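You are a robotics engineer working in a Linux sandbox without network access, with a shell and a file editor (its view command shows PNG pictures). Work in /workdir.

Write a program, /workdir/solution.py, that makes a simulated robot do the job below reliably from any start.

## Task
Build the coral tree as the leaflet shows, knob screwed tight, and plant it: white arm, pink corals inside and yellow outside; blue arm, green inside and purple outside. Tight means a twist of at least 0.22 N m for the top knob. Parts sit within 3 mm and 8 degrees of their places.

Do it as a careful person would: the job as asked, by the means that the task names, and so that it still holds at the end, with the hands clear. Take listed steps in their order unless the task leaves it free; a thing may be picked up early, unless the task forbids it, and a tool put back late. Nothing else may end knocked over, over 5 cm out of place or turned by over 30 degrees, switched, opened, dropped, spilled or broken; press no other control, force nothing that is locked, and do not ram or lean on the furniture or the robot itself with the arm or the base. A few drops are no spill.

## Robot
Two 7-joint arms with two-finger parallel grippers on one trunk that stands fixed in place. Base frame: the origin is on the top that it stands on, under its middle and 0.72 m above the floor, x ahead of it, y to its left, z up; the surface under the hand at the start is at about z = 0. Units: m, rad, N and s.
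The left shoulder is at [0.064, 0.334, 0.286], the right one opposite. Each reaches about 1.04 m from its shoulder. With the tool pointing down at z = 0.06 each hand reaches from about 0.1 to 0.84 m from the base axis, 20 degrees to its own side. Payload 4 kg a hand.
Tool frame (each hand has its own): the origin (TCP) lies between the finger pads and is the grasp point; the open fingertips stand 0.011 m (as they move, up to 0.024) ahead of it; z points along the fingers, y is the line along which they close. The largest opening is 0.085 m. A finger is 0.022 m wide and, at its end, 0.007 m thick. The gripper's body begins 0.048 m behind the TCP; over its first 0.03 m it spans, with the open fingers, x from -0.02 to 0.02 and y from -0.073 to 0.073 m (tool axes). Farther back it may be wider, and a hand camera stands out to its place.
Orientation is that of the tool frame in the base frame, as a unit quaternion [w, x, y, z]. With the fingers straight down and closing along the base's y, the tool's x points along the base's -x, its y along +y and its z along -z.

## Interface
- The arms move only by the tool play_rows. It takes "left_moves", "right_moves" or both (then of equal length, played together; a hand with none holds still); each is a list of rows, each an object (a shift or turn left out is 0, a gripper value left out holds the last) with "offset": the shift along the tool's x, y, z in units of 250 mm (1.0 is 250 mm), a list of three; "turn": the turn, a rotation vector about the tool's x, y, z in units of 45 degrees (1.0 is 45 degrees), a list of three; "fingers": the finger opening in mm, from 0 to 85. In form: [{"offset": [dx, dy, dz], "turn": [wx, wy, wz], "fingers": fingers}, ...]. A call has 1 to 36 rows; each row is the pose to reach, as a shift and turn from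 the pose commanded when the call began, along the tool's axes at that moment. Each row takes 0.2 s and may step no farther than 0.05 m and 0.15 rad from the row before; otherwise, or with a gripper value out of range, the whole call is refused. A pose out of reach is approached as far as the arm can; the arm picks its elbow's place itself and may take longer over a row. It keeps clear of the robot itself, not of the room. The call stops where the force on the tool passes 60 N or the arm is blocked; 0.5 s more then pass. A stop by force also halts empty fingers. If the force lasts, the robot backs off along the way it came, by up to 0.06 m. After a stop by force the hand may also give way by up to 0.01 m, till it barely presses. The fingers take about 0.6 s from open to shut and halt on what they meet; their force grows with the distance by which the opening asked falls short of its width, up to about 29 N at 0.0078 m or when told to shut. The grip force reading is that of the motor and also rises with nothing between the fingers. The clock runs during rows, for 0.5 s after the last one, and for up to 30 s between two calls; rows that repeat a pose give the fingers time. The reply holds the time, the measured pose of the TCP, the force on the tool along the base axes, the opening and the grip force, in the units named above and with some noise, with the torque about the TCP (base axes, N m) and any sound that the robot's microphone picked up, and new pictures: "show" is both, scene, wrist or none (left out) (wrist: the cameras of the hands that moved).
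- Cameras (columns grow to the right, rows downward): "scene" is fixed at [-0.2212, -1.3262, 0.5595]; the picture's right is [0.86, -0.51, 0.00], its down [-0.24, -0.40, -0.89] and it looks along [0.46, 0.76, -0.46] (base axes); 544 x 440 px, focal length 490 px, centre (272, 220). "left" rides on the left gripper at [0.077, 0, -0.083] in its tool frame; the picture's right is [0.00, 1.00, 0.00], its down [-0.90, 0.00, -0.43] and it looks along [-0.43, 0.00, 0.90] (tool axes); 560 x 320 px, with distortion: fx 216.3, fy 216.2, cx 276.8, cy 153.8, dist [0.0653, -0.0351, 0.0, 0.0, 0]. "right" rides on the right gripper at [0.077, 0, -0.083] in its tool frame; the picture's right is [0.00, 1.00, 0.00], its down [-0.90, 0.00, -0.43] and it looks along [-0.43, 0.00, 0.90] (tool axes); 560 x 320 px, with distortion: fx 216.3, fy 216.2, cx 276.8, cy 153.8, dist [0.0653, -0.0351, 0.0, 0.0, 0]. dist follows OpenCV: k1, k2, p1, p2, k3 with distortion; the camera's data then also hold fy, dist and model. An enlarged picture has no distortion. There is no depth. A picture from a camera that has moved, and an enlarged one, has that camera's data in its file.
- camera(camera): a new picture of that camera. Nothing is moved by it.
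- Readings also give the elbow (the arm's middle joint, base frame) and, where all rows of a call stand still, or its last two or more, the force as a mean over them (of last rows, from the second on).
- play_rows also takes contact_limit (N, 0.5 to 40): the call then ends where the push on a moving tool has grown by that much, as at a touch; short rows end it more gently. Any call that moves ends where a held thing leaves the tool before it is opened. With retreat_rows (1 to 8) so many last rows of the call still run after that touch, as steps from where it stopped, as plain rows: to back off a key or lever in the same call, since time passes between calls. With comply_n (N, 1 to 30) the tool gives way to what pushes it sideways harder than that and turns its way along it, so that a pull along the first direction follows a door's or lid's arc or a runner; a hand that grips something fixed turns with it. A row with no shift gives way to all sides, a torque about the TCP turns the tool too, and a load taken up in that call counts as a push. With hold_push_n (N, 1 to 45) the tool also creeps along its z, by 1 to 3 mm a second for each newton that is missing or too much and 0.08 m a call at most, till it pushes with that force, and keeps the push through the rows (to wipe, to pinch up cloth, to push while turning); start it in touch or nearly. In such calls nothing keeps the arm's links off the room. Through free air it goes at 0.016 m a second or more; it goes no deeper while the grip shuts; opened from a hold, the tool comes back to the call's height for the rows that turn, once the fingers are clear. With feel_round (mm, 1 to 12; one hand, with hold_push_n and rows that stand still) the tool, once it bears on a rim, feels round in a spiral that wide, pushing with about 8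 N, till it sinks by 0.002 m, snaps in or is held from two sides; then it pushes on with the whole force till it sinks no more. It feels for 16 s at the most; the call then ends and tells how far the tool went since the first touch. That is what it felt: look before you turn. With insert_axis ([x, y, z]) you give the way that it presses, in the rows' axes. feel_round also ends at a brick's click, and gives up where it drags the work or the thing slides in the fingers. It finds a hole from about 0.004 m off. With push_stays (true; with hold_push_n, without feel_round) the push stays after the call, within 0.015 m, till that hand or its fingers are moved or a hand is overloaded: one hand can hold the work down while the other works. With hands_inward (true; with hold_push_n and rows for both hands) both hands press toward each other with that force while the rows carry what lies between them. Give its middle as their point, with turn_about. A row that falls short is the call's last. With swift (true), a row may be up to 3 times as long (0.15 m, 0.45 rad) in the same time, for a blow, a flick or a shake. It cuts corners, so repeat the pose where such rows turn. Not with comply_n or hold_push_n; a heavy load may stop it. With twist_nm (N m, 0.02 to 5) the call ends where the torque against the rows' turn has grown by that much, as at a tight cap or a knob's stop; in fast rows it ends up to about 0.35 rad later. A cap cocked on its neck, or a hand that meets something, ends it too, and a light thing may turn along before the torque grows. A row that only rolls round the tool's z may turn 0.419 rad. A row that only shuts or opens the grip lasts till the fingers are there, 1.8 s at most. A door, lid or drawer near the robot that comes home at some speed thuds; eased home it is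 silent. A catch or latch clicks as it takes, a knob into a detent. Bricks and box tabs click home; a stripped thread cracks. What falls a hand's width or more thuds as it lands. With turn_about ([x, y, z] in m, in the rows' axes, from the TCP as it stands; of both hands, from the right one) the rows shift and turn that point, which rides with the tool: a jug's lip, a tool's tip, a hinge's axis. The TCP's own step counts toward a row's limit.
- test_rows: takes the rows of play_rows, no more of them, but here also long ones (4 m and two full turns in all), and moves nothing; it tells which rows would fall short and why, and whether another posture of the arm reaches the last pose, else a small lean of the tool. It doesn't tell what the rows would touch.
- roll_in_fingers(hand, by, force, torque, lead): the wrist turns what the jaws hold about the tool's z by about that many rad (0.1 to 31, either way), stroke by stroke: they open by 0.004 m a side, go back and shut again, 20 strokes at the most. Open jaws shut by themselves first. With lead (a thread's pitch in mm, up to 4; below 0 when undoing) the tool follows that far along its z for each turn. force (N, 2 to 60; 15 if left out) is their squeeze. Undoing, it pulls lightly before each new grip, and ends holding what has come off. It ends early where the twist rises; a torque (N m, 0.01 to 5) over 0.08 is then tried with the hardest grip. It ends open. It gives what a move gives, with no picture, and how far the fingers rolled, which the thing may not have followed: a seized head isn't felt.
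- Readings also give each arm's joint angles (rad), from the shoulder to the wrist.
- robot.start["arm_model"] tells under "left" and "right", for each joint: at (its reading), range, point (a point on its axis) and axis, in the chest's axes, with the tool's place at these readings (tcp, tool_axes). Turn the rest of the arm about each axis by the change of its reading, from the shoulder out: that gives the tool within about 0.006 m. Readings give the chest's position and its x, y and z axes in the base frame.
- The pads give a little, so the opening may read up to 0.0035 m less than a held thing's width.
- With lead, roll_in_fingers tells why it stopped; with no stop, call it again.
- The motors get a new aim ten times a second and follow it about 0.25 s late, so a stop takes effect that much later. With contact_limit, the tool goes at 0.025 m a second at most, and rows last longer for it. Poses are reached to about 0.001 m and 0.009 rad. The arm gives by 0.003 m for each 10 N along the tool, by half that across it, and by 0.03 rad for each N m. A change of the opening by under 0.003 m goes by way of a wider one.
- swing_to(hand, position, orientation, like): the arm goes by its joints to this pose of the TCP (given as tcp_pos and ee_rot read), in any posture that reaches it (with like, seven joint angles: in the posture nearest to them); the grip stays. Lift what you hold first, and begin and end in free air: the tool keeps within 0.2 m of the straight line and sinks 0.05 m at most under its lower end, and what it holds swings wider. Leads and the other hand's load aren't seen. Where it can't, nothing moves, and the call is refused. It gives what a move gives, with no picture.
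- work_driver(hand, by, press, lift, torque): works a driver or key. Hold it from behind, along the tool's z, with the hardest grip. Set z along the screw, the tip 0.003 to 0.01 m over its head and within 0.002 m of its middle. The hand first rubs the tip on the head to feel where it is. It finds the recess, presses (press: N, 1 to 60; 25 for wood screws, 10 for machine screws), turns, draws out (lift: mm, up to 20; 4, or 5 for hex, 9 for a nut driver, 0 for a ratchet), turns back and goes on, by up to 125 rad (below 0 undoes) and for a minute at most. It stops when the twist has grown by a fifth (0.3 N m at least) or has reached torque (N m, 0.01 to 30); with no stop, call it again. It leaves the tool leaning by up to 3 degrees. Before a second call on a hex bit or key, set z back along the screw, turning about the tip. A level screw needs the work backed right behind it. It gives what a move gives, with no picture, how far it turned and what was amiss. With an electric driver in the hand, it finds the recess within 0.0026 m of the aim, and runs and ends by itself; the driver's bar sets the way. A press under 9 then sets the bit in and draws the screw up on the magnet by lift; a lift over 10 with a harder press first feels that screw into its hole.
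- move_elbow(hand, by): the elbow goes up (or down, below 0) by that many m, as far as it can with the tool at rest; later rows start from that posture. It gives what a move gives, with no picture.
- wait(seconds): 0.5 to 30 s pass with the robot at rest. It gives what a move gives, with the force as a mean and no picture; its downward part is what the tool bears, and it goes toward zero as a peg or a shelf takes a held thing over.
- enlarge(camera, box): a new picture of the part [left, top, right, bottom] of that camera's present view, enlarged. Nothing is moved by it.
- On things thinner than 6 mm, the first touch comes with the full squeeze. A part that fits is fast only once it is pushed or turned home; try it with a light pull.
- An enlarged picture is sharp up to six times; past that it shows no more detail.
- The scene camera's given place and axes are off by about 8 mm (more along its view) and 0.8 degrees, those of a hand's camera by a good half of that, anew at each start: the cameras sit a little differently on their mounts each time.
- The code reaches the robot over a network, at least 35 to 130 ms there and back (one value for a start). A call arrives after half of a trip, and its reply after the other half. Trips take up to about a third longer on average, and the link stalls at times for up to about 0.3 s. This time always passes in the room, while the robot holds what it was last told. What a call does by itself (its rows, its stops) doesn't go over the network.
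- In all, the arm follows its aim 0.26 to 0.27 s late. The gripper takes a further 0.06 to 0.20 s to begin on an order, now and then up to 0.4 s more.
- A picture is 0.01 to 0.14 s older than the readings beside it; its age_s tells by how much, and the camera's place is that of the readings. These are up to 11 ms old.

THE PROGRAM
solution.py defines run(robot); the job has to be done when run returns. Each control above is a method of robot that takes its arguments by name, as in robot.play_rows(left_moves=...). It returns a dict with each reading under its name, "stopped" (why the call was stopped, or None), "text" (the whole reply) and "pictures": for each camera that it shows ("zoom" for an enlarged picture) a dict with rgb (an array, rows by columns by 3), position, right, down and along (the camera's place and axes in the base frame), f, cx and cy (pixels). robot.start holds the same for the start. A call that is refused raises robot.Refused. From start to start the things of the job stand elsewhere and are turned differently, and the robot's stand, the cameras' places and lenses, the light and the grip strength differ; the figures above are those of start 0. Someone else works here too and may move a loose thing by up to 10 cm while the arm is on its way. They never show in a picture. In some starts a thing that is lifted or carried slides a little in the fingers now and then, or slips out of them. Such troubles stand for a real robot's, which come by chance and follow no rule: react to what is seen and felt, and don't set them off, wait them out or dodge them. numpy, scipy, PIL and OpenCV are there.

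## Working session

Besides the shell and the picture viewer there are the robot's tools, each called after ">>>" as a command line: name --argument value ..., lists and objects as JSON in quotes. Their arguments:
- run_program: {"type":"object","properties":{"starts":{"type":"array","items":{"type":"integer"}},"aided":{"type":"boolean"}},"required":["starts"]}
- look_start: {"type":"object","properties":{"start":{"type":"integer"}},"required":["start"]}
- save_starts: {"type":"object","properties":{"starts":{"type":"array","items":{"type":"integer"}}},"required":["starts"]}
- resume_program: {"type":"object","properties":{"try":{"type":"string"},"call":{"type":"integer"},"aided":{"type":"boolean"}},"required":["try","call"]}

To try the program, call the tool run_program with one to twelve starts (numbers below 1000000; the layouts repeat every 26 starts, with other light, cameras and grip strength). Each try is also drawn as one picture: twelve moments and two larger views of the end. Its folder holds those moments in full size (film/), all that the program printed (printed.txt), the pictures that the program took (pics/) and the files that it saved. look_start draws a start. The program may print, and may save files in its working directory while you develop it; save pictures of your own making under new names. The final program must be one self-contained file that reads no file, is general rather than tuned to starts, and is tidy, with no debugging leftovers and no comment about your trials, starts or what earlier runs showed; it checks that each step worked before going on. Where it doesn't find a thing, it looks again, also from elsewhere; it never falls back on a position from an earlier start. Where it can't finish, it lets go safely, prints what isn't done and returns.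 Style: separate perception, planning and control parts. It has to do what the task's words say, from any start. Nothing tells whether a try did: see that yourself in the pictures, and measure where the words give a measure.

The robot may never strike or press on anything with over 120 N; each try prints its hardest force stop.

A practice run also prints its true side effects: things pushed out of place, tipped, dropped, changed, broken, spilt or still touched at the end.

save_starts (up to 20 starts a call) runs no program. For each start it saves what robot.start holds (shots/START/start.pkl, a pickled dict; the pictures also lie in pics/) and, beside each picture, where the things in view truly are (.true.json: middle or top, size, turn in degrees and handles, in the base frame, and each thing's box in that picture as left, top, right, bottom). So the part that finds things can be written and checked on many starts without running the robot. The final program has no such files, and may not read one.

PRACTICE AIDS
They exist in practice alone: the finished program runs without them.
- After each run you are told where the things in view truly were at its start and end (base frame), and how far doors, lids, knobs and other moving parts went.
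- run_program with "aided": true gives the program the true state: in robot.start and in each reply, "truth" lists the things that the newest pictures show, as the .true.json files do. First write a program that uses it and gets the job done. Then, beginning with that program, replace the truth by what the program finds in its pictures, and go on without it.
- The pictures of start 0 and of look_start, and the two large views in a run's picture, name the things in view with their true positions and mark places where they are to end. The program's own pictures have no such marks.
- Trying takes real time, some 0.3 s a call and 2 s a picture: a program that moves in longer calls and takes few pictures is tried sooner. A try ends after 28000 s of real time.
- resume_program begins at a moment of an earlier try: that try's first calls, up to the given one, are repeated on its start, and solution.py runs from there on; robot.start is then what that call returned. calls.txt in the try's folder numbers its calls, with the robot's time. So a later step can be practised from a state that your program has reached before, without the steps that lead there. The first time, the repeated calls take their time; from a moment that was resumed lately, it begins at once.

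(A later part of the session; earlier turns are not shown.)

>>> run_program --starts '[312,313,314,316,319,320,321,325,328,330,334,337]'

```text
start 312: the program ran to its end; ended at 1178 s after 505 calls; force stops 0; side effects: none; picture: runs/038_start312/film.png
truly, at the start (base frame, m): ballast weight middle [0.162, -0.366, 0.008], turned -104.0 degrees; ballast weight middle [0.395, -0.311, 0.008], turned -84.0 degrees; long collar middle [0.105, -0.747, 0.025], turned -65.0 degrees; white arm middle [0.248, -0.917, 0.006], turned -6.0 degrees; long collar middle [0.161, -0.674, 0.025], turned -97.0 degrees; blue arm middle [0.273, -0.825, 0.006], turned 1.0 degrees; short collar middle [0.298, -0.75, 0.013], turned -85.0 degrees; number tag middle [0.337, -0.678, 0.004], turned -88.0 degrees; pink coral middle [0.186, -0.188, 0.033], turned -103.0 degrees; pink coral middle [0.304, -0.158, 0.033], turned -53.0 degrees; yellow coral middle [0.356, -0.171, 0.041], turned -103.0 degrees; yellow coral middle [0.238, -0.2, 0.041], turned -53.0 degrees; green coral middle [0.199, -0.133, 0.029], turned -103.0 degrees; green coral middle [0.291, -0.213, 0.029], turned -53.0 degrees; purple coral middle [0.251, -0.146, 0.037], turned -103.0 degrees; purple coral middle [0.343, -0.225, 0.037], turned -53.0 degrees
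truly, at the end (base frame, m): ballast weight middle [0.291, -0.448, 0.02], turned 90.0 degrees; ballast weight middle [0.291, -0.592, 0.02], turned 90.0 degrees; long collar middle [0.29, -0.52, 0.037], turned 0.0 degrees; white arm middle [0.291, -0.52, 0.068], turned 90.0 degrees; long collar middle [0.291, -0.519, 0.099], turned 0.0 degrees; blue arm middle [0.291, -0.519, 0.13], turned 180.0 degrees; short collar middle [0.291, -0.52, 0.148], turned -91.0 degrees; number tag middle [0.291, -0.52, 0.165], turned -91.0 degrees; pink coral middle [0.291, -0.6, 0.083], turned 150.0 degrees; pink coral middle [0.292, -0.441, 0.083], turned 17.0 degrees; yellow coral middle [0.292, -0.391, 0.091], turned -90.0 degrees; yellow coral middle [0.29, -0.65, 0.091], turned 153.0 degrees; green coral middle [0.232, -0.519, 0.141], turned -30.0 degrees; green coral middle [0.352, -0.52, 0.141], turned -42.0 degrees; purple coral middle [0.181, -0.519, 0.148], turned 135.0 degrees; purple coral middle [0.4, -0.52, 0.148], turned -160.0 degrees
The coral tree is built, tight and planted.
sim 1178 s, real 1819 s, 504 calls, 74 pictures

start 313: the program ran to its end; ended at 1087 s after 480 calls; force stops 0; side effects: none; picture: runs/038_start313/film.png
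truly, at the start (base frame, m): ballast weight middle [0.215, -0.334, 0.008], turned -106.0 degrees; ballast weight middle [0.414, -0.389, 0.008], turned -94.0 degrees; long collar middle [0.109, -0.686, 0.025], turned -103.0 degrees; white arm middle [0.368, -0.911, 0.006], turned 14.0 degrees; long collar middle [0.244, -0.737, 0.025], turned -85.0 degrees; blue arm middle [0.231, -0.799, 0.006], turned 3.0 degrees; short collar middle [0.247, -0.668, 0.013], turned -103.0 degrees; number tag middle [0.409, -0.709, 0.004], turned -63.0 degrees; pink coral middle [0.274, -0.232, 0.033], turned -83.0 degrees; pink coral middle [0.374, -0.163, 0.033], turned -33.0 degrees; yellow coral middle [0.428, -0.156, 0.041], turned -83.0 degrees; yellow coral middle [0.328, -0.225, 0.041], turned -33.0 degrees; green coral middle [0.267, -0.176, 0.029], turned -83.0 degrees; green coral middle [0.381, -0.218, 0.029], turned -33.0 degrees; purple coral middle [0.321, -0.17, 0.037], turned -83.0 degrees; purple coral middle [0.435, -0.212, 0.037], turned -33.0 degrees
truly, at the end (base frame, m): ballast weight middle [0.29, -0.448, 0.02], turned 90.0 degrees; ballast weight middle [0.29, -0.592, 0.02], turned -90.0 degrees; long collar middle [0.29, -0.52, 0.099], turned -90.0 degrees; white arm middle [0.29, -0.52, 0.068], turned 90.0 degrees; long collar middle [0.29, -0.52, 0.037], turned 89.0 degrees; blue arm middle [0.29, -0.52, 0.13], turned 0.0 degrees; short collar middle [0.29, -0.52, 0.148], turned 0.0 degrees; number tag middle [0.29, -0.52, 0.165], turned -91.0 degrees; pink coral middle [0.291, -0.44, 0.083], turned -31.0 degrees; pink coral middle [0.29, -0.601, 0.083], turned -116.0 degrees; yellow coral middle [0.29, -0.65, 0.091], turned 105.0 degrees;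 yellow coral middle [0.291, -0.391, 0.091], turned -71.0 degrees; green coral middle [0.35, -0.52, 0.141], turned -105.0 degrees; green coral middle [0.231, -0.521, 0.141], turned -42.0 degrees; purple coral middle [0.4, -0.521, 0.148], turned -150.0 degrees; purple coral middle [0.181, -0.52, 0.148], turned -85.0 degrees
The coral tree is built, tight and planted.
sim 1087 s, real 1581 s, 480 calls, 67 pictures

start 314: the program ran to its end; ended at 1158 s after 507 calls; force stops 0; side effects: none; picture: runs/038_start314/film.png
truly, at the start (base frame, m): ballast weight middle [0.181, -0.317, 0.008], turned -104.0 degrees; ballast weight middle [0.386, -0.352, 0.008], turned -96.0 degrees; long collar middle [0.098, -0.664, 0.025], turned -80.0 degrees; white arm middle [0.278, -0.884, 0.006], turned -2.0 degrees; long collar middle [0.199, -0.687, 0.025], turned -88.0 degrees; blue arm middle [0.338, -0.795, 0.006], turned 2.0 degrees; short collar middle [0.309, -0.731, 0.013], turned -124.0 degrees; number tag middle [0.391, -0.729, 0.004], turned -86.0 degrees; pink coral middle [0.21, -0.2, 0.033], turned -99.0 degrees; pink coral middle [0.326, -0.162, 0.033], turned -49.0 degrees; yellow coral middle [0.379, -0.171, 0.041], turned -99.0 degrees; yellow coral middle [0.263, -0.209, 0.041], turned -49.0 degrees; green coral middle [0.219, -0.144, 0.029], turned -99.0 degrees; green coral middle [0.316, -0.217, 0.029], turned -49.0 degrees; purple coral middle [0.272, -0.154, 0.037], turned -99.0 degrees; purple coral middle [0.37, -0.226, 0.037], turned -49.0 degrees
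truly, at the end (base frame, m): ballast weight middle [0.291, -0.448, 0.02], turned 90.0 degrees; ballast weight middle [0.29, -0.593, 0.02], turned -90.0 degrees; long collar middle [0.291, -0.52, 0.099], turned -90.0 degrees; white arm middle [0.291, -0.52, 0.068], turned 90.0 degrees; long collar middle [0.291, -0.521, 0.037], turned 180.0 degrees; blue arm middle [0.291, -0.521, 0.13], turned 0.0 degrees; short collar middle [0.291, -0.521, 0.148], turned -91.0 degrees; number tag middle [0.29, -0.521, 0.165], turned -91.0 degrees; pink coral middle [0.29, -0.44, 0.083], turned -30.0 degrees; pink coral middle [0.291, -0.601, 0.083], turned -131.0 degrees; yellow coral middle [0.291, -0.65, 0.091], turned 105.0 degrees; yellow coral middle [0.29, -0.39, 0.091], turned -72.0 degrees; green coral middle [0.351, -0.521, 0.141], turned -105.0 degrees; green coral middle [0.231, -0.521, 0.141], turned -42.0 degrees; purple coral middle [0.401, -0.522, 0.148], turned -151.0 degrees; purple coral middle [0.181, -0.52, 0.148], turned -115.0 degrees
The coral tree is built, tight and planted.
sim 1158 s, real 1700 s, 506 calls, 72 pictures

start 316: the program ran to its end; ended at 1101 s after 490 calls; force stops 0; side effects: none; picture: runs/038_start316/film.png
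truly, at the start (base frame, m): ballast weight middle [0.104, -0.035, 0.008], turned -111.0 degrees; ballast weight middle [0.417, 0.076, 0.008], turned -125.0 degrees; long collar middle [0.175, -0.34, 0.025], turned -116.0 degrees; white arm middle [0.235, -0.52, 0.006], turned 9.0 degrees; long collar middle [0.142, -0.24, 0.025], turned -113.0 degrees; blue arm middle [0.335, -0.403, 0.006], turned 1.0 degrees; short collar middle [0.297, -0.29, 0.013], turned -103.0 degrees; number tag middle [0.406, -0.301, 0.004], turned -84.0 degrees; pink coral middle [0.209, 0.196, 0.033], turned -103.0 degrees; pink coral middle [0.326, 0.227, 0.033], turned -53.0 degrees; yellow coral middle [0.379, 0.215, 0.041], turned -103.0 degrees; yellow coral middle [0.261, 0.184, 0.041], turned -53.0 degrees; green coral middle [0.221, 0.251, 0.029], turned -103.0 degrees; green coral middle [0.314, 0.173, 0.029], turned -53.0 degrees; purple coral middle [0.274, 0.239, 0.037], turned -103.0 degrees; purple coral middle [0.367, 0.16, 0.037], turned -53.0 degrees
truly, at the end (base frame, m): ballast weight middle [0.291, -0.046, 0.02], turned 90.0 degrees; ballast weight middle [0.29, -0.191, 0.02], turned -90.0 degrees; long collar middle [0.291, -0.119, 0.099], turned -90.0 degrees; white arm middle [0.291, -0.119, 0.068], turned 90.0 degrees; blue arm middle [0.291, -0.119, 0.13], turned 0.0 degrees; short collar middle [0.29, -0.119, 0.148], turned -90.0 degrees; number tag middle [0.291, -0.119, 0.165], turned -89.0 degrees; pink coral middle [0.291, -0.198, 0.083], turned -1.0 degrees; pink coral middle [0.292, -0.038, 0.083], turned 27.0 degrees; yellow coral middle [0.29, -0.248, 0.091], turned 105.0 degrees; yellow coral middle [0.291, 0.012, 0.091], turned -45.0 degrees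; green coral middle [0.352, -0.119, 0.141], turned -105.0 degrees; green coral middle [0.232, -0.118, 0.141], turned -41.0 degrees; purple coral middle [0.401, -0.12, 0.148], turned -135.0 degrees; purple coral middle [0.182, -0.118, 0.148], turned -55.0 degrees; top knob middle [0.291, -0.119, 0.186], turned -76.0 degrees
The coral tree is built, tight and planted.
sim 1101 s, real 1693 s, 490 calls, 70 pictures

start 319: the program ran to its end; ended at 1214 s after 531 calls; force stops 0; side effects: none; picture: runs/038_start319/film.png
truly, at the start (base frame, m): ballast weight middle [0.17, -0.36, 0.008], turned -118.0 degrees; ballast weight middle [0.415, -0.424, 0.008], turned -83.0 degrees; long collar middle [0.178, -0.612, 0.025], turned -116.0 degrees; white arm middle [0.246, -0.893, 0.006], turned 7.0 degrees; long collar middle [0.29, -0.663, 0.025], turned -102.0 degrees; blue arm middle [0.369, -0.807, 0.006], turned 1.0 degrees; short collar middle [0.231, -0.696, 0.013], turned -105.0 degrees; number tag middle [0.398, -0.68, 0.004], turned -81.0 degrees; pink coral middle [0.208, -0.203, 0.033], turned -88.0 degrees; pink coral middle [0.313, -0.142, 0.033], turned -38.0 degrees; yellow coral middle [0.367, -0.14, 0.041], turned -88.0 degrees; yellow coral middle [0.262, -0.2, 0.041], turned -38.0 degrees; green coral middle [0.205, -0.147, 0.029], turned -88.0 degrees; green coral middle [0.316, -0.198, 0.029], turned -38.0 degrees; purple coral middle [0.259, -0.145, 0.037], turned -88.0 degrees; purple coral middle [0.37, -0.196, 0.037], turned -38.0 degrees
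truly, at the end (base frame, m): ballast weight middle [0.29, -0.448, 0.02], turned 90.0 degrees; ballast weight middle [0.29, -0.592, 0.02], turned 90.0 degrees; long collar middle [0.289, -0.52, 0.037], turned 0.0 degrees; white arm middle [0.289, -0.52, 0.068], turned 90.0 degrees; long collar middle [0.29, -0.52, 0.099], turned -90.0 degrees; blue arm middle [0.29, -0.52, 0.13], turned 180.0 degrees; short collar middle [0.29, -0.52, 0.148], turned -90.0 degrees; number tag middle [0.29, -0.52, 0.165], turned -90.0 degrees; pink coral middle [0.289, -0.44, 0.083], turned -30.0 degrees; pink coral middle [0.29, -0.6, 0.083], turned -118.0 degrees; yellow coral middle [0.289, -0.65, 0.09], turned 105.0 degrees; yellow coral middle [0.289, -0.39, 0.091], turned -71.0 degrees; green coral middle [0.23, -0.521, 0.141], turned 120.0 degrees; green coral middle [0.35, -0.52, 0.141], turned -41.0 degrees; purple coral middle [0.179, -0.52, 0.148], turned 156.0 degrees; purple coral middle [0.399, -0.521, 0.148], turned -102.0 degrees
Trying again, as the ballast weight is not between the fingers.
The coral tree is built, tight and planted.
sim 1214 s, real 1720 s, 530 calls, 77 pictures

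start 320: the program ran to its end; ended at 1319 s after 564 calls; force stops 0; side effects: none; picture: runs/038_start320/film.png
truly, at the start (base frame, m): ballast weight middle [0.068, 0.134, 0.008], turned -72.0 degrees; ballast weight middle [0.352, 0.199, 0.008], turned -114.0 degrees; white arm middle [0.336, -0.348, 0.006], turned 3.0 degrees; long collar middle [0.137, -0.056, 0.025], turned -85.0 degrees; blue arm middle [0.272, -0.273, 0.006], turned 5.0 degrees; short collar middle [0.252, -0.128, 0.013], turned -120.0 degrees; number tag middle [0.325, -0.165, 0.004], turned -88.0 degrees; pink coral middle [0.179, 0.334, 0.033], turned -77.0 degrees; pink coral middle [0.271, 0.413, 0.033], turned -27.0 degrees; yellow coral middle [0.324, 0.425, 0.041], turned -77.0 degrees; yellow coral middle [0.231, 0.346, 0.041], turned -27.0 degrees; green coral middle [0.166, 0.389, 0.029], turned -77.0 degrees; green coral middle [0.284, 0.359, 0.029], turned -27.0 degrees; purple coral middle [0.219, 0.401, 0.037], turned -77.0 degrees; purple coral middle [0.337, 0.371, 0.037], turned -27.0 degrees; top knob middle [0.233, 0.187, 0.018], turned -114.0 degrees
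truly, at the end (base frame, m): ballast weight middle [0.242, 0.103, 0.02], turned -90.0 degrees; ballast weight middle [0.241, -0.041, 0.02], turned -90.0 degrees; long collar middle [0.241, 0.03, 0.099], turned -90.0 degrees; white arm middle [0.241, 0.03, 0.068], turned 90.0 degrees; long collar middle [0.241, 0.03, 0.037], turned -90.0 degrees; blue arm middle [0.241, 0.03, 0.13], turned 0.0 degrees; short collar middle [0.241, 0.03, 0.148], turned 179.0 degrees; number tag middle [0.241, 0.031, 0.165], turned -91.0 degrees; pink coral middle [0.242, 0.109, 0.083], turned -16.0 degrees; pink coral middle [0.241, -0.05, 0.083], turned -117.0 degrees; yellow coral middle [0.241, 0.161, 0.091], turned -75.0 degrees; yellow coral middle [0.24, -0.099, 0.091], turned 167.0 degrees; green coral middle [0.301, 0.029, 0.141], turned -75.0 degrees; green coral middle [0.18, 0.03, 0.141], turned 153.0 degrees; purple coral middle [0.351, 0.029, 0.148], turned -151.0 degrees; purple coral middle [0.131, 0.031, 0.148], turned -132.0 degrees
The coral tree is built, tight and planted.
sim 1319 s, real 1871 s, 564 calls, 79 pictures

start 321: the program ran to its end; ended at 1200 s after 511 calls; force stops 0; side effects: none; picture: runs/038_start321/film.png
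truly, at the start (base frame, m): ballast weight middle [0.217, -0.318, 0.008], turned -111.0 degrees; ballast weight middle [0.386, -0.305, 0.008], turned -53.0 degrees; long collar middle [0.123, -0.684, 0.025], turned -109.0 degrees; white arm middle [0.332, -0.902, 0.006], turned -3.0 degrees; long collar middle [0.211, -0.708, 0.025], turned -114.0 degrees; blue arm middle [0.26, -0.821, 0.006], turned -1.0 degrees; short collar middle [0.333, -0.767, 0.013], turned -80.0 degrees; number tag middle [0.404, -0.655, 0.004], turned -87.0 degrees; pink coral middle [0.134, -0.213, 0.033], turned -75.0 degrees; pink coral middle [0.224, -0.132, 0.033], turned -25.0 degrees; yellow coral middle [0.276, -0.118, 0.041], turned -75.0 degrees; yellow coral middle [0.186, -0.2, 0.041], turned -25.0 degrees; green coral middle [0.119, -0.159, 0.029], turned -75.0 degrees; green coral middle [0.238, -0.186, 0.029], turned -25.0 degrees; purple coral middle [0.172, -0.146, 0.037], turned -75.0 degrees; purple coral middle [0.291, -0.172, 0.037], turned -25.0 degrees
truly, at the end (base frame, m): ballast weight middle [0.291, -0.447, 0.02], turned -90.0 degrees; ballast weight middle [0.291, -0.592, 0.02], turned -91.0 degrees; long collar middle [0.292, -0.519, 0.037], turned -90.0 degrees; white arm middle [0.291, -0.52, 0.068], turned 90.0 degrees; long collar middle [0.291, -0.519, 0.099], turned -90.0 degrees; blue arm middle [0.291, -0.52, 0.13], turned 180.0 degrees; short collar middle [0.292, -0.52, 0.148], turned -91.0 degrees; number tag middle [0.291, -0.519, 0.165], turned -90.0 degrees; pink coral middle [0.291, -0.6, 0.083], turned 179.0 degrees; pink coral middle [0.291, -0.439, 0.083], turned 18.0 degrees; yellow coral middle [0.291, -0.39, 0.091], turned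 -136.0 degrees; yellow coral middle [0.291, -0.65, 0.09], turned -180.0 degrees; green coral middle [0.231, -0.52, 0.141], turned 105.0 degrees; green coral middle [0.351, -0.52, 0.141], turned -58.0 degrees; purple coral middle [0.181, -0.519, 0.148], turned 90.0 degrees; purple coral middle [0.402, -0.521, 0.148], turned -27.0 degrees
The coral tree is built, tight and planted.
sim 1200 s, real 1765 s, 511 calls, 73 pictures

start 325: the program ran to its end; ended at 1217 s after 526 calls; force stops 0; side effects: none; picture: runs/038_start325/film.png
truly, at the start (base frame, m): ballast weight middle [0.164, -0.316, 0.008], turned -68.0 degrees; ballast weight middle [0.397, -0.326, 0.008], turned -84.0 degrees; long collar middle [0.151, -0.749, 0.025], turned -87.0 degrees; white arm middle [0.233, -0.905, 0.006], turned 11.0 degrees; long collar middle [0.12, -0.686, 0.025], turned -122.0 degrees; blue arm middle [0.346, -0.805, 0.006], turned -2.0 degrees; short collar middle [0.266, -0.741, 0.013], turned -102.0 degrees; number tag middle [0.409, -0.691, 0.004], turned -103.0 degrees; pink coral middle [0.094, -0.223, 0.033], turned -72.0 degrees; pink coral middle [0.18, -0.137, 0.033], turned -22.0 degrees; yellow coral middle [0.231, -0.121, 0.041], turned -72.0 degrees; yellow coral middle [0.145, -0.207, 0.041], turned -22.0 degrees; green coral middle [0.196, -0.19, 0.029], turned -22.0 degrees; purple coral middle [0.128, -0.154, 0.037], turned -72.0 degrees; purple coral middle [0.248, -0.174, 0.037], turned -22.0 degrees; top knob middle [0.295, -0.311, 0.018], turned -110.0 degrees
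truly, at the end (base frame, m): ballast weight middle [0.29, -0.449, 0.02], turned -90.0 degrees; ballast weight middle [0.29, -0.592, 0.02], turned -90.0 degrees; long collar middle [0.29, -0.52, 0.099], turned 0.0 degrees; white arm middle [0.29, -0.52, 0.068], turned 90.0 degrees; long collar middle [0.291, -0.52, 0.037], turned 0.0 degrees; blue arm middle [0.29, -0.52, 0.13], turned 0.0 degrees; short collar middle [0.29, -0.52, 0.148], turned -91.0 degrees; number tag middle [0.29, -0.52, 0.165], turned -90.0 degrees; pink coral middle [0.29, -0.439, 0.083], turned 0.0 degrees; pink coral middle [0.29, -0.6, 0.083], turned -131.0 degrees; yellow coral middle [0.291, -0.65, 0.091], turned 150.0 degrees; yellow coral middle [0.291, -0.39, 0.091], turned -29.0 degrees; green coral middle [0.351, -0.52, 0.141], turned 179.0 degrees; green coral middle [0.23, -0.52, 0.141], turned 169.0 degrees; purple coral middle [0.401, -0.52, 0.148], turned -91.0 degrees; purple coral middle [0.181, -0.519, 0.148], turned -177.0 degrees
The coral tree is built, tight and planted.
sim 1217 s, real 1752 s, 524 calls, 70 pictures

start 328: the program ran to its end; ended at 1157 s after 501 calls; force stops 0; side effects: none; picture: runs/038_start328/film.png
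truly, at the start (base frame, m): ballast weight middle [0.169, -0.364, 0.008], turned -80.0 degrees; ballast weight middle [0.403, -0.339, 0.008], turned -99.0 degrees; long collar middle [0.187, -0.726, 0.025], turned -102.0 degrees; white arm middle [0.34, -0.886, 0.006], turned -8.0 degrees; long collar middle [0.276, -0.692, 0.025], turned -69.0 degrees; blue arm middle [0.211, -0.797, 0.006], turned -3.0 degrees; short collar middle [0.337, -0.669, 0.013], turned -101.0 degrees; number tag middle [0.438, -0.686, 0.004], turned -88.0 degrees; pink coral middle [0.189, -0.204, 0.033], turned -96.0 degrees; pink coral middle [0.303, -0.161, 0.033], turned -46.0 degrees; yellow coral middle [0.356, -0.167, 0.041], turned -96.0 degrees; yellow coral middle [0.243, -0.211, 0.041], turned -46.0 degrees; green coral middle [0.196, -0.149, 0.029], turned -96.0 degrees; green coral middle [0.297, -0.216, 0.029], turned -46.0 degrees; purple coral middle [0.249, -0.155, 0.037], turned -96.0 degrees; purple coral middle [0.351, -0.223, 0.037], turned -46.0 degrees
truly, at the end (base frame, m): ballast weight middle [0.29, -0.449, 0.02], turned -90.0 degrees; ballast weight middle [0.29, -0.593, 0.02], turned -90.0 degrees; long collar middle [0.289, -0.52, 0.099], turned -90.0 degrees; white arm middle [0.29, -0.52, 0.068], turned 90.0 degrees; long collar middle [0.289, -0.52, 0.037], turned -90.0 degrees; blue arm middle [0.29, -0.521, 0.13], turned 0.0 degrees; short collar middle [0.29, -0.521, 0.148], turned -90.0 degrees; number tag middle [0.29, -0.521, 0.165], turned -91.0 degrees; pink coral middle [0.29, -0.6, 0.083], turned 180.0 degrees; pink coral middle [0.29, -0.44, 0.083], turned 18.0 degrees; yellow coral middle [0.29, -0.39, 0.091], turned -103.0 degrees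; yellow coral middle [0.289, -0.65, 0.091], turned 153.0 degrees; green coral middle [0.23, -0.521, 0.141], turned 120.0 degrees; green coral middle [0.35, -0.522, 0.141], turned -42.0 degrees; purple coral middle [0.18, -0.521, 0.148], turned 135.0 degrees; purple coral middle [0.399, -0.522, 0.148], turned -101.0 degrees
The coral tree is built, tight and planted.
sim 1157 s, real 1831 s, 498 calls, 70 pictures

start 330: the program ran to its end; ended at 1239 s after 514 calls; force stops 0; side effects: none; picture: runs/038_start330/film.png
truly, at the start (base frame, m): ballast weight middle [0.178, -0.319, 0.008], turned -79.0 degrees; ballast weight middle [0.426, -0.303, 0.008], turned -103.0 degrees; long collar middle [0.17, -0.722, 0.025], turned -116.0 degrees; white arm middle [0.306, -0.935, 0.006], turned -1.0 degrees; long collar middle [0.163, -0.604, 0.025], turned -118.0 degrees; blue arm middle [0.282, -0.843, 0.006], turned 6.0 degrees; short collar middle [0.329, -0.777, 0.013], turned -86.0 degrees; number tag middle [0.4, -0.747, 0.004], turned -84.0 degrees; pink coral middle [0.148, -0.244, 0.033], turned -84.0 degrees; pink coral middle [0.249, -0.177, 0.033], turned -34.0 degrees; yellow coral middle [0.303, -0.171, 0.041], turned -84.0 degrees; yellow coral middle [0.201, -0.238, 0.041], turned -34.0 degrees; green coral middle [0.142, -0.188, 0.029], turned -84.0 degrees; green coral middle [0.255, -0.232, 0.029], turned -34.0 degrees; purple coral middle [0.195, -0.183, 0.037], turned -84.0 degrees; purple coral middle [0.309, -0.227, 0.037], turned -34.0 degrees
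truly, at the end (base frame, m): ballast weight middle [0.29, -0.449, 0.02], turned -91.0 degrees; ballast weight middle [0.29, -0.592, 0.02], turned 89.0 degrees; long collar middle [0.29, -0.52, 0.037], turned -90.0 degrees; white arm middle [0.289, -0.521, 0.068], turned 90.0 degrees; long collar middle [0.29, -0.52, 0.099], turned -90.0 degrees; blue arm middle [0.29, -0.521, 0.13], turned 180.0 degrees; short collar middle [0.289, -0.52, 0.148], turned -91.0 degrees; number tag middle [0.289, -0.521, 0.165], turned -90.0 degrees; pink coral middle [0.289, -0.441, 0.083], turned -1.0 degrees; pink coral middle [0.29, -0.602, 0.083], turned -118.0 degrees; yellow coral middle [0.29, -0.651, 0.091], turned 105.0 degrees; yellow coral middle [0.29, -0.39, 0.091], turned 137.0 degrees; green coral middle [0.229, -0.521, 0.141], turned 105.0 degrees; green coral middle [0.35, -0.522, 0.141], turned -58.0 degrees; purple coral middle [0.18, -0.52, 0.148], turned 132.0 degrees; purple coral middle [0.4, -0.522, 0.148], turned -28.0 degrees
The coral tree is built, tight and planted.
sim 1239 s, real 1890 s, 511 calls, 72 pictures

start 334: the program ran to its end; ended at 1156 s after 488 calls; force stops 0; side effects: none; picture: runs/038_start334/film.png
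truly, at the start (base frame, m): ballast weight middle [0.195, -0.33, 0.008], turned -78.0 degrees; ballast weight middle [0.372, -0.308, 0.008], turned -82.0 degrees; long collar middle [0.046, -0.612, 0.025], turned -78.0 degrees; white arm middle [0.36, -0.907, 0.006], turned 6.0 degrees; long collar middle [0.191, -0.667, 0.025], turned -115.0 degrees; blue arm middle [0.27, -0.812, 0.006], turned 4.0 degrees; short collar middle [0.341, -0.732, 0.013], turned -93.0 degrees; number tag middle [0.398, -0.731, 0.004], turned -86.0 degrees; pink coral middle [0.216, -0.219, 0.033], turned -89.0 degrees; pink coral middle [0.322, -0.16, 0.033], turned -39.0 degrees; yellow coral middle [0.376, -0.159, 0.041], turned -89.0 degrees; yellow coral middle [0.27, -0.217, 0.041], turned -39.0 degrees; green coral middle [0.214, -0.163, 0.029], turned -89.0 degrees; green coral middle [0.324, -0.216, 0.029], turned -39.0 degrees; purple coral middle [0.268, -0.162, 0.037], turned -89.0 degrees; purple coral middle [0.378, -0.215, 0.037], turned -39.0 degrees
truly, at the end (base frame, m): ballast weight middle [0.289, -0.447, 0.02], turned 90.0 degrees; ballast weight middle [0.289, -0.592, 0.02], turned 90.0 degrees; long collar middle [0.29, -0.519, 0.037], turned -90.0 degrees; white arm middle [0.29, -0.52, 0.068], turned 90.0 degrees; long collar middle [0.29, -0.519, 0.099], turned -90.0 degrees; blue arm middle [0.289, -0.519, 0.13], turned 180.0 degrees; short collar middle [0.289, -0.52, 0.148], turned -90.0 degrees; number tag middle [0.289, -0.52, 0.165], turned -90.0 degrees; pink coral middle [0.289, -0.439, 0.083], turned -30.0 degrees; pink coral middle [0.29, -0.6, 0.083], turned -118.0 degrees; yellow coral middle [0.291, -0.65, 0.09], turned 105.0 degrees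; yellow coral middle [0.289, -0.39, 0.091], turned -72.0 degrees; green coral middle [0.229, -0.519, 0.141], turned 120.0 degrees; green coral middle [0.35, -0.519, 0.141], turned -42.0 degrees; purple coral middle [0.179, -0.519, 0.148], turned 152.0 degrees; purple coral middle [0.4, -0.52, 0.148], turned -115.0 degrees
The coral tree is built, tight and planted.
sim 1156 s, real 1696 s, 488 calls, 70 pictures

start 337: the program ran to its end; ended at 1166 s after 523 calls; force stops 0; side effects: none; picture: runs/038_start337/film.png
truly, at the start (base frame, m): ballast weight middle [0.17, -0.358, 0.008], turned -122.0 degrees; ballast weight middle [0.379, -0.331, 0.008], turned -94.0 degrees; long collar middle [0.061, -0.634, 0.025], turned -117.0 degrees; white arm middle [0.205, -0.915, 0.006], turned -18.0 degrees; long collar middle [0.155, -0.606, 0.025], turned -67.0 degrees; blue arm middle [0.228, -0.801, 0.006], turned 3.0 degrees; short collar middle [0.315, -0.683, 0.013], turned -119.0 degrees; number tag middle [0.4, -0.683, 0.004], turned -88.0 degrees; pink coral middle [0.275, -0.181, 0.033], turned -107.0 degrees; pink coral middle [0.395, -0.16, 0.033], turned -57.0 degrees; yellow coral middle [0.447, -0.176, 0.041], turned -107.0 degrees; yellow coral middle [0.327, -0.197, 0.041], turned -57.0 degrees; green coral middle [0.292, -0.128, 0.029], turned -107.0 degrees; green coral middle [0.379, -0.213, 0.029], turned -57.0 degrees; purple coral middle [0.343, -0.144, 0.037], turned -107.0 degrees; purple coral middle [0.43, -0.229, 0.037], turned -57.0 degrees
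truly, at the end (base frame, m): ballast weight middle [0.291, -0.447, 0.02], turned 90.0 degrees; ballast weight middle [0.29, -0.591, 0.02], turned -90.0 degrees; long collar middle [0.29, -0.52, 0.099], turned 179.0 degrees; white arm middle [0.29, -0.52, 0.068], turned 90.0 degrees; long collar middle [0.289, -0.52, 0.037], turned 0.0 degrees; blue arm middle [0.29, -0.519, 0.13], turned 0.0 degrees; short collar middle [0.29, -0.52, 0.148], turned -90.0 degrees; number tag middle [0.29, -0.52, 0.165], turned -90.0 degrees; pink coral middle [0.291, -0.44, 0.083], turned -31.0 degrees; pink coral middle [0.29, -0.6, 0.083], turned -132.0 degrees; yellow coral middle [0.29, -0.39, 0.091], turned -120.0 degrees; yellow coral middle [0.289, -0.65, 0.091], turned 169.0 degrees; green coral middle [0.35, -0.52, 0.141], turned 104.0 degrees; green coral middle [0.23, -0.519, 0.141], turned -41.0 degrees; purple coral middle [0.399, -0.52, 0.148], turned 180.0 degrees; purple coral middle [0.18, -0.519, 0.148], turned -115.0 degrees
The coral tree is built, tight and planted.
sim 1166 s, real 1713 s, 523 calls, 73 pictures
```

```bash
cd /workdir && for r in runs/038_*; do echo -n "$r: "; grep "twist_nm" $r/log.txt | tail -1 | sed -e 's/  */ /g' -e 's/#.* M / M /' -e 's/ op .*stopped/ stopped/' | cut -c1-170; done; grep -h -A3 "fingers rolled" runs/038_start316/log.txt | grep text | cut -c1-400; grep -c DROP runs/038_*/log.txt | tr '\n' ' '; python build.py; cmp core.py solution.py && wc -l solution.py && tail -12 solution.py
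```

```text
runs/038_start312:  835.0 play 24 {'twist_nm': 0.33}  M [-0.08 -0.03 0.04] stopped in row 7 (right hand): the torque grew by the amount asked; the commanded pose is now the measured one
runs/038_start313:  756.1 play 24 {'twist_nm': 0.33}  M [ 0.05 -0.01 -0.08] stopped in row 6 (right hand): the torque grew by the amount asked; the commanded pose is now the measured one
runs/038_start314:  819.1 play 24 {'twist_nm': 0.33}  M [ 0.03 -0.03 0. ] stopped in row 7 (right hand): the torque grew by the amount asked; the commanded pose is now the measured one
runs/038_start316:  779.3 play 24 {'twist_nm': 0.33}  M [ 0.05 0.03 -0.03] stopped in row 7 (right hand): the torque grew by the amount asked; the commanded pose is now the measured one
runs/038_start319:  882.6 play 24 {'twist_nm': 0.33}  M [ 0.02 0.06 -0.01] stopped in row 7 (right hand): the torque grew by the amount asked; the commanded pose is now the measured one
runs/038_start320:  888.4 play 24 {'twist_nm': 0.33}  M [-0.01 -0.03 0.08] stopped in row 7 (left hand): the torque grew by the amount asked; the commanded pose is now the measured one
runs/038_start321:  778.0 play 24 {'twist_nm': 0.33}  M [ 0. -0.07 -0.02] stopped in row 9 (right hand): the torque grew by the amount asked; the commanded pose is now the measured one
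runs/038_start325:  799.0 play 24 {'twist_nm': 0.33}  M [0. 0.01 0.03] stopped in row 7 (right hand): the torque grew by the amount asked; the commanded pose is now the measured one
runs/038_start328:  817.7 play 24 {'twist_nm': 0.33}  M [ 0.04 -0.01 -0.04] stopped in row 7 (right hand): the torque grew by the amount asked; the commanded pose is now the measured one
runs/038_start330:  819.2 play 24 {'twist_nm': 0.33}  M [ 0.09 0.11 -0.16] stopped in row 9 (right hand): the torque grew by the amount asked; the commanded pose is now the measured one
runs/038_start334:  810.1 play 24 {'twist_nm': 0.33}  M [ 0.04 -0.01 -0.1 ] stopped in row 6 (right hand): the torque grew by the amount asked; the commanded pose is now the measured one
runs/038_start337:  835.1 play 24 {'twist_nm': 0.33}  M [-0.49 -0.21 0.1 ] stopped in row 19 (right hand): the torque grew by the amount asked; the commanded pose is now the measured one
 651.2    text: ['fingers rolled: 15.708', 'strokes: 6']
 711.2    text: ['fingers rolled: 12.392', 'strokes: 5']
 775.5    text: ['fingers rolled: 9.634', 'strokes: 6', 'stopped: the twist at the wrist rose to the torque asked for']
runs/038_start312/log.txt:0 runs/038_start313/log.txt:0 runs/038_start314/log.txt:0 runs/038_start316/log.txt:0 runs/038_start319/log.txt:0 runs/038_start320/log.txt:0 runs/038_start321/log.txt:0 runs/038_start325/log.txt:0 runs/038_start328/log.txt:0 runs/038_start330/log.txt:0 runs/038_start334/log.txt:0 runs/038_start337/log.txt:0 2359 solution.py
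                self.pilot.park(arm)
        left = [step.kind.name for step in self.planner.open_steps()] + ["tightening the knob"] * (not self.is_tight)
        print("Not done: " + ", ".join(left) + "." if left else "The coral tree is built, tight and planted.")


def run(robot):
    job = Job(robot)
    try:
        job.build()
    except Exception as reason:
        print(f"Giving up, as {reason}.")
    job.finish()
```

View /workdir/runs/038_start316/film.png

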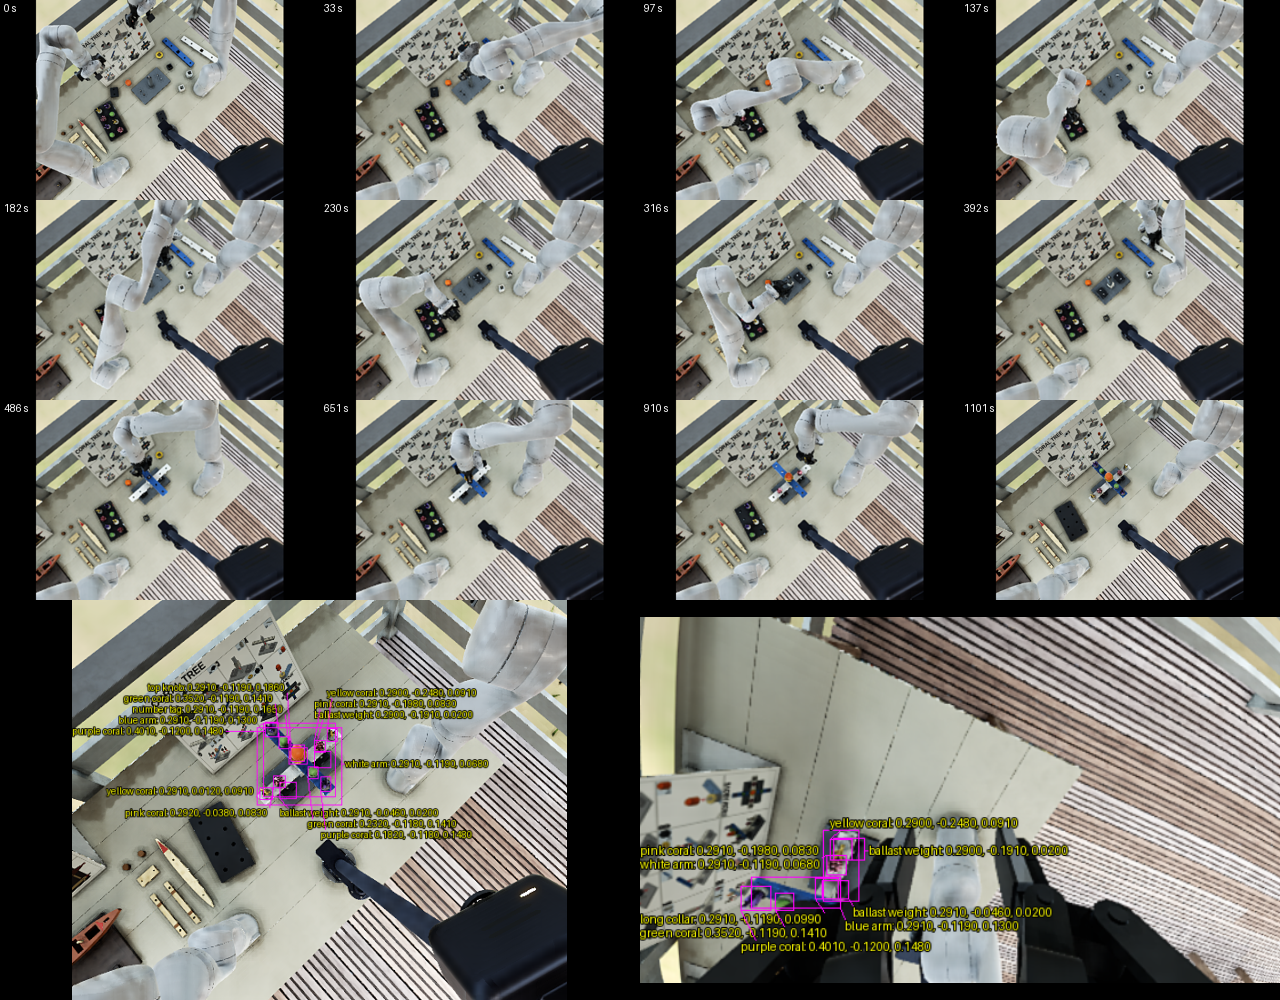

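```bash
cd /workdir && sed -n '/FETCH top knob.*1[67][0-9]\. *[0-9]*\] yaw/,/FETCH pink/p' runs/038_start337/log.txt | grep -E "play|text|FETCH" | sed -e 's/  */ /g' -e 's/ q \[[^]]*\]//' | cut -c1-190 | sed -n 1,22p; for r in runs/038_*; do grep "fingers rolled" $r/log.txt | sed -e "s/.*rolled: \([0-9.]*\).*/\1/" | awk -v r=$r '{s+=$1} END{printf "%s %.1f rad, ", substr(r,15), s}'; grep "fingers rolled" $r/log.txt | tail -1 | sed 's/.*stopped: //' | cut -c1-60; done
```

```text
 621.5 FETCH top knob right tilt -0 off -0 gap 11 cost 0.23 (pick 0.00) from [ 380. -321.2 0. ] yaw -15.0 lean 0.0 to [ 289.9 -519.8 174. ] yaw -60.1 lean 0.0
 622.5 play 1 #316 r [ 383. -318.8 112.7] yaw 30.0 lean 157.9 err [-0.2 0.5 0.4] F [ 1.4 -0.5 -0.3] M [ 0. 0. -0.01] op 58.3 
 626.9 play 2 #320 r [ 379.9 -320.8 109.8] yaw 30.2 lean 179.7 err [ 0. -0.4 -0.2] F [-0.6 -1. -0.8] M [ 0. -0.01 0. ] op 58.3 
 631.1 play 17 {'contact_limit': 5} #321 r [ 379.4 -319.9 29.9] yaw 30.2 lean 179.7 err [-0.5 0.5 -0.1] F [-0.4 -0.4 0.2] M [-0.01 0. 0. ] op 58.3 
 633.5 play 1 #324 r [ 379.5 -319.6 29.9] yaw 30.2 lean 179.7 err [-0.4 0.6 -0.1] F [-0.6 -0.1 0.8] M [-0.02 -0.02 0.03] op 35.6 
 634.8 play 4 #325 r [ 379. -320.7 49.4] yaw 30.2 lean 179.7 err [-0.9 -0.3 -0.6] F [ 0. -0.1 -0.5] M [-0.02 -0.01 -0.03] op 35.6 
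 636.0 play 3 #326 r [ 379.6 -320.5 108.6] yaw 30.2 lean 179.7 err [-0.3 -0.1 -1.4] F [-0.7 0.4 -0.1] M [0.02 0. 0.04] op 35.6 
 640.7 play 2 #330 r [ 289.7 -519.5 264.4] yaw -15.0 lean 179.7 err [-0.4 0.2 0.5] F [-0.1 0.8 0.3] M [ 0.01 -0.02 0.03] op 35.6 
 642.9 play 8 {'contact_limit': 8} #331 r [ 289.6 -519.4 226.6] yaw -14.9 lean 179.5 err [-0.5 0.3 -0.3] F [0. 0. 0.5] M [0. 0.01 0.03] op 35.6 
 644.1 play 3 {'contact_limit': 8} #332 r [ 289.4 -519.4 214.5] yaw -14.9 lean 179.5 err [-0.7 0.3 -1.4] F [ 0.9 0.7 -0.5] M [0. 0. 0.01] op 35.6 
 646.1 play 6 {'contact_limit': 8} #333 r [ 289.6 -519.6 205.8] yaw -14.9 lean 179.6 err [-0.5 0.1 0. ] F [-1.4 0.4 -1.3] M [0.07 0.04 0.01] op 35.6 stopped in row 6 (right hand): the force 
 710.3 text: ['fingers rolled: 15.708', 'strokes: 6']
 770.6 text: ['fingers rolled: 12.741', 'strokes: 5']
 826.4 text: ['fingers rolled: 8.744', 'strokes: 5', 'stopped: the twist at the wrist rose to the torque asked for']
 827.9 play 1 #337 r [ 290.3 -519.4 199.5] yaw -149.1 lean 179.4 err [-0.1 0.1 0. ] F [-1.3 0.5 3. ] M [ 0.37 0.24 -0.1 ] op 35.5 
 835.1 play 24 {'twist_nm': 0.33} #338 r [ 290.4 -519.5 199.3] yaw -151.8 lean 179.2 err [0. 0. 0.] F [1.4 0.5 0.5] M [-0.49 -0.21 0.1 ] op 35.1 stopped in row 19 (right hand): the torque gr
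 836.1 play 1 #339 r [ 290.4 -519.6 199.3] yaw -151.8 lean 179.2 err [ 0. -0.1 0. ] F [-0.2 -0.4 0. ] M [0. 0. 0.] op 52.1 
 837.1 play 1 #340 r [ 290.4 -519.5 199.2] yaw -151.8 lean 179.2 err [ 0. 0. -0.1] F [ 0.9 0.8 -0.6] M [0.01 0. 0.04] op 47.7 
 838.3 play 3 #341 r [ 290.3 -519.3 219.7] yaw -151.8 lean 179.2 err [-0.1 0.2 0.4] F [-0.9 -0.3 0.6] M [-0.02 0.03 0. ] op 47.7 
 839.7 play 4 #342 r [ 289.4 -518.8 279.8] yaw -151.8 lean 179.2 err [-1. 0.7 0.5] F [-0.2 0. 0. ] M [ 0.02 0. -0.01] op 47.7 
 877.6 FETCH pink coral right tilt -12 off -3 gap 11 cost 1.31 (pick 0.61) from [ 275.4 -181.5 24. ] yaw 162.8 lean 0.0 to [ 290. -440.1 74. ] yaw -120.2 lean 0.0
312 37.4 rad, the twist at the wrist rose to the torque asked for']
313 37.9 rad, the twist at the wrist rose to the torque asked for']
314 37.7 rad, the twist at the wrist rose to the torque asked for']
316 37.7 rad, the twist at the wrist rose to the torque asked for']
319 37.8 rad, the twist at the wrist rose to the torque asked for']
320 37.5 rad, the twist at the wrist rose to the torque asked for']
321 37.4 rad, the twist at the wrist rose to the torque asked for']
325 37.2 rad, the twist at the wrist rose to the torque asked for']
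328 37.9 rad, the twist at the wrist rose to the torque asked for']
330 37.9 rad, the twist at the wrist rose to the torque asked for']
334 37.2 rad, the twist at the wrist rose to the torque asked for']
337 37.2 rad, the twist at the wrist rose to the torque asked for']
```

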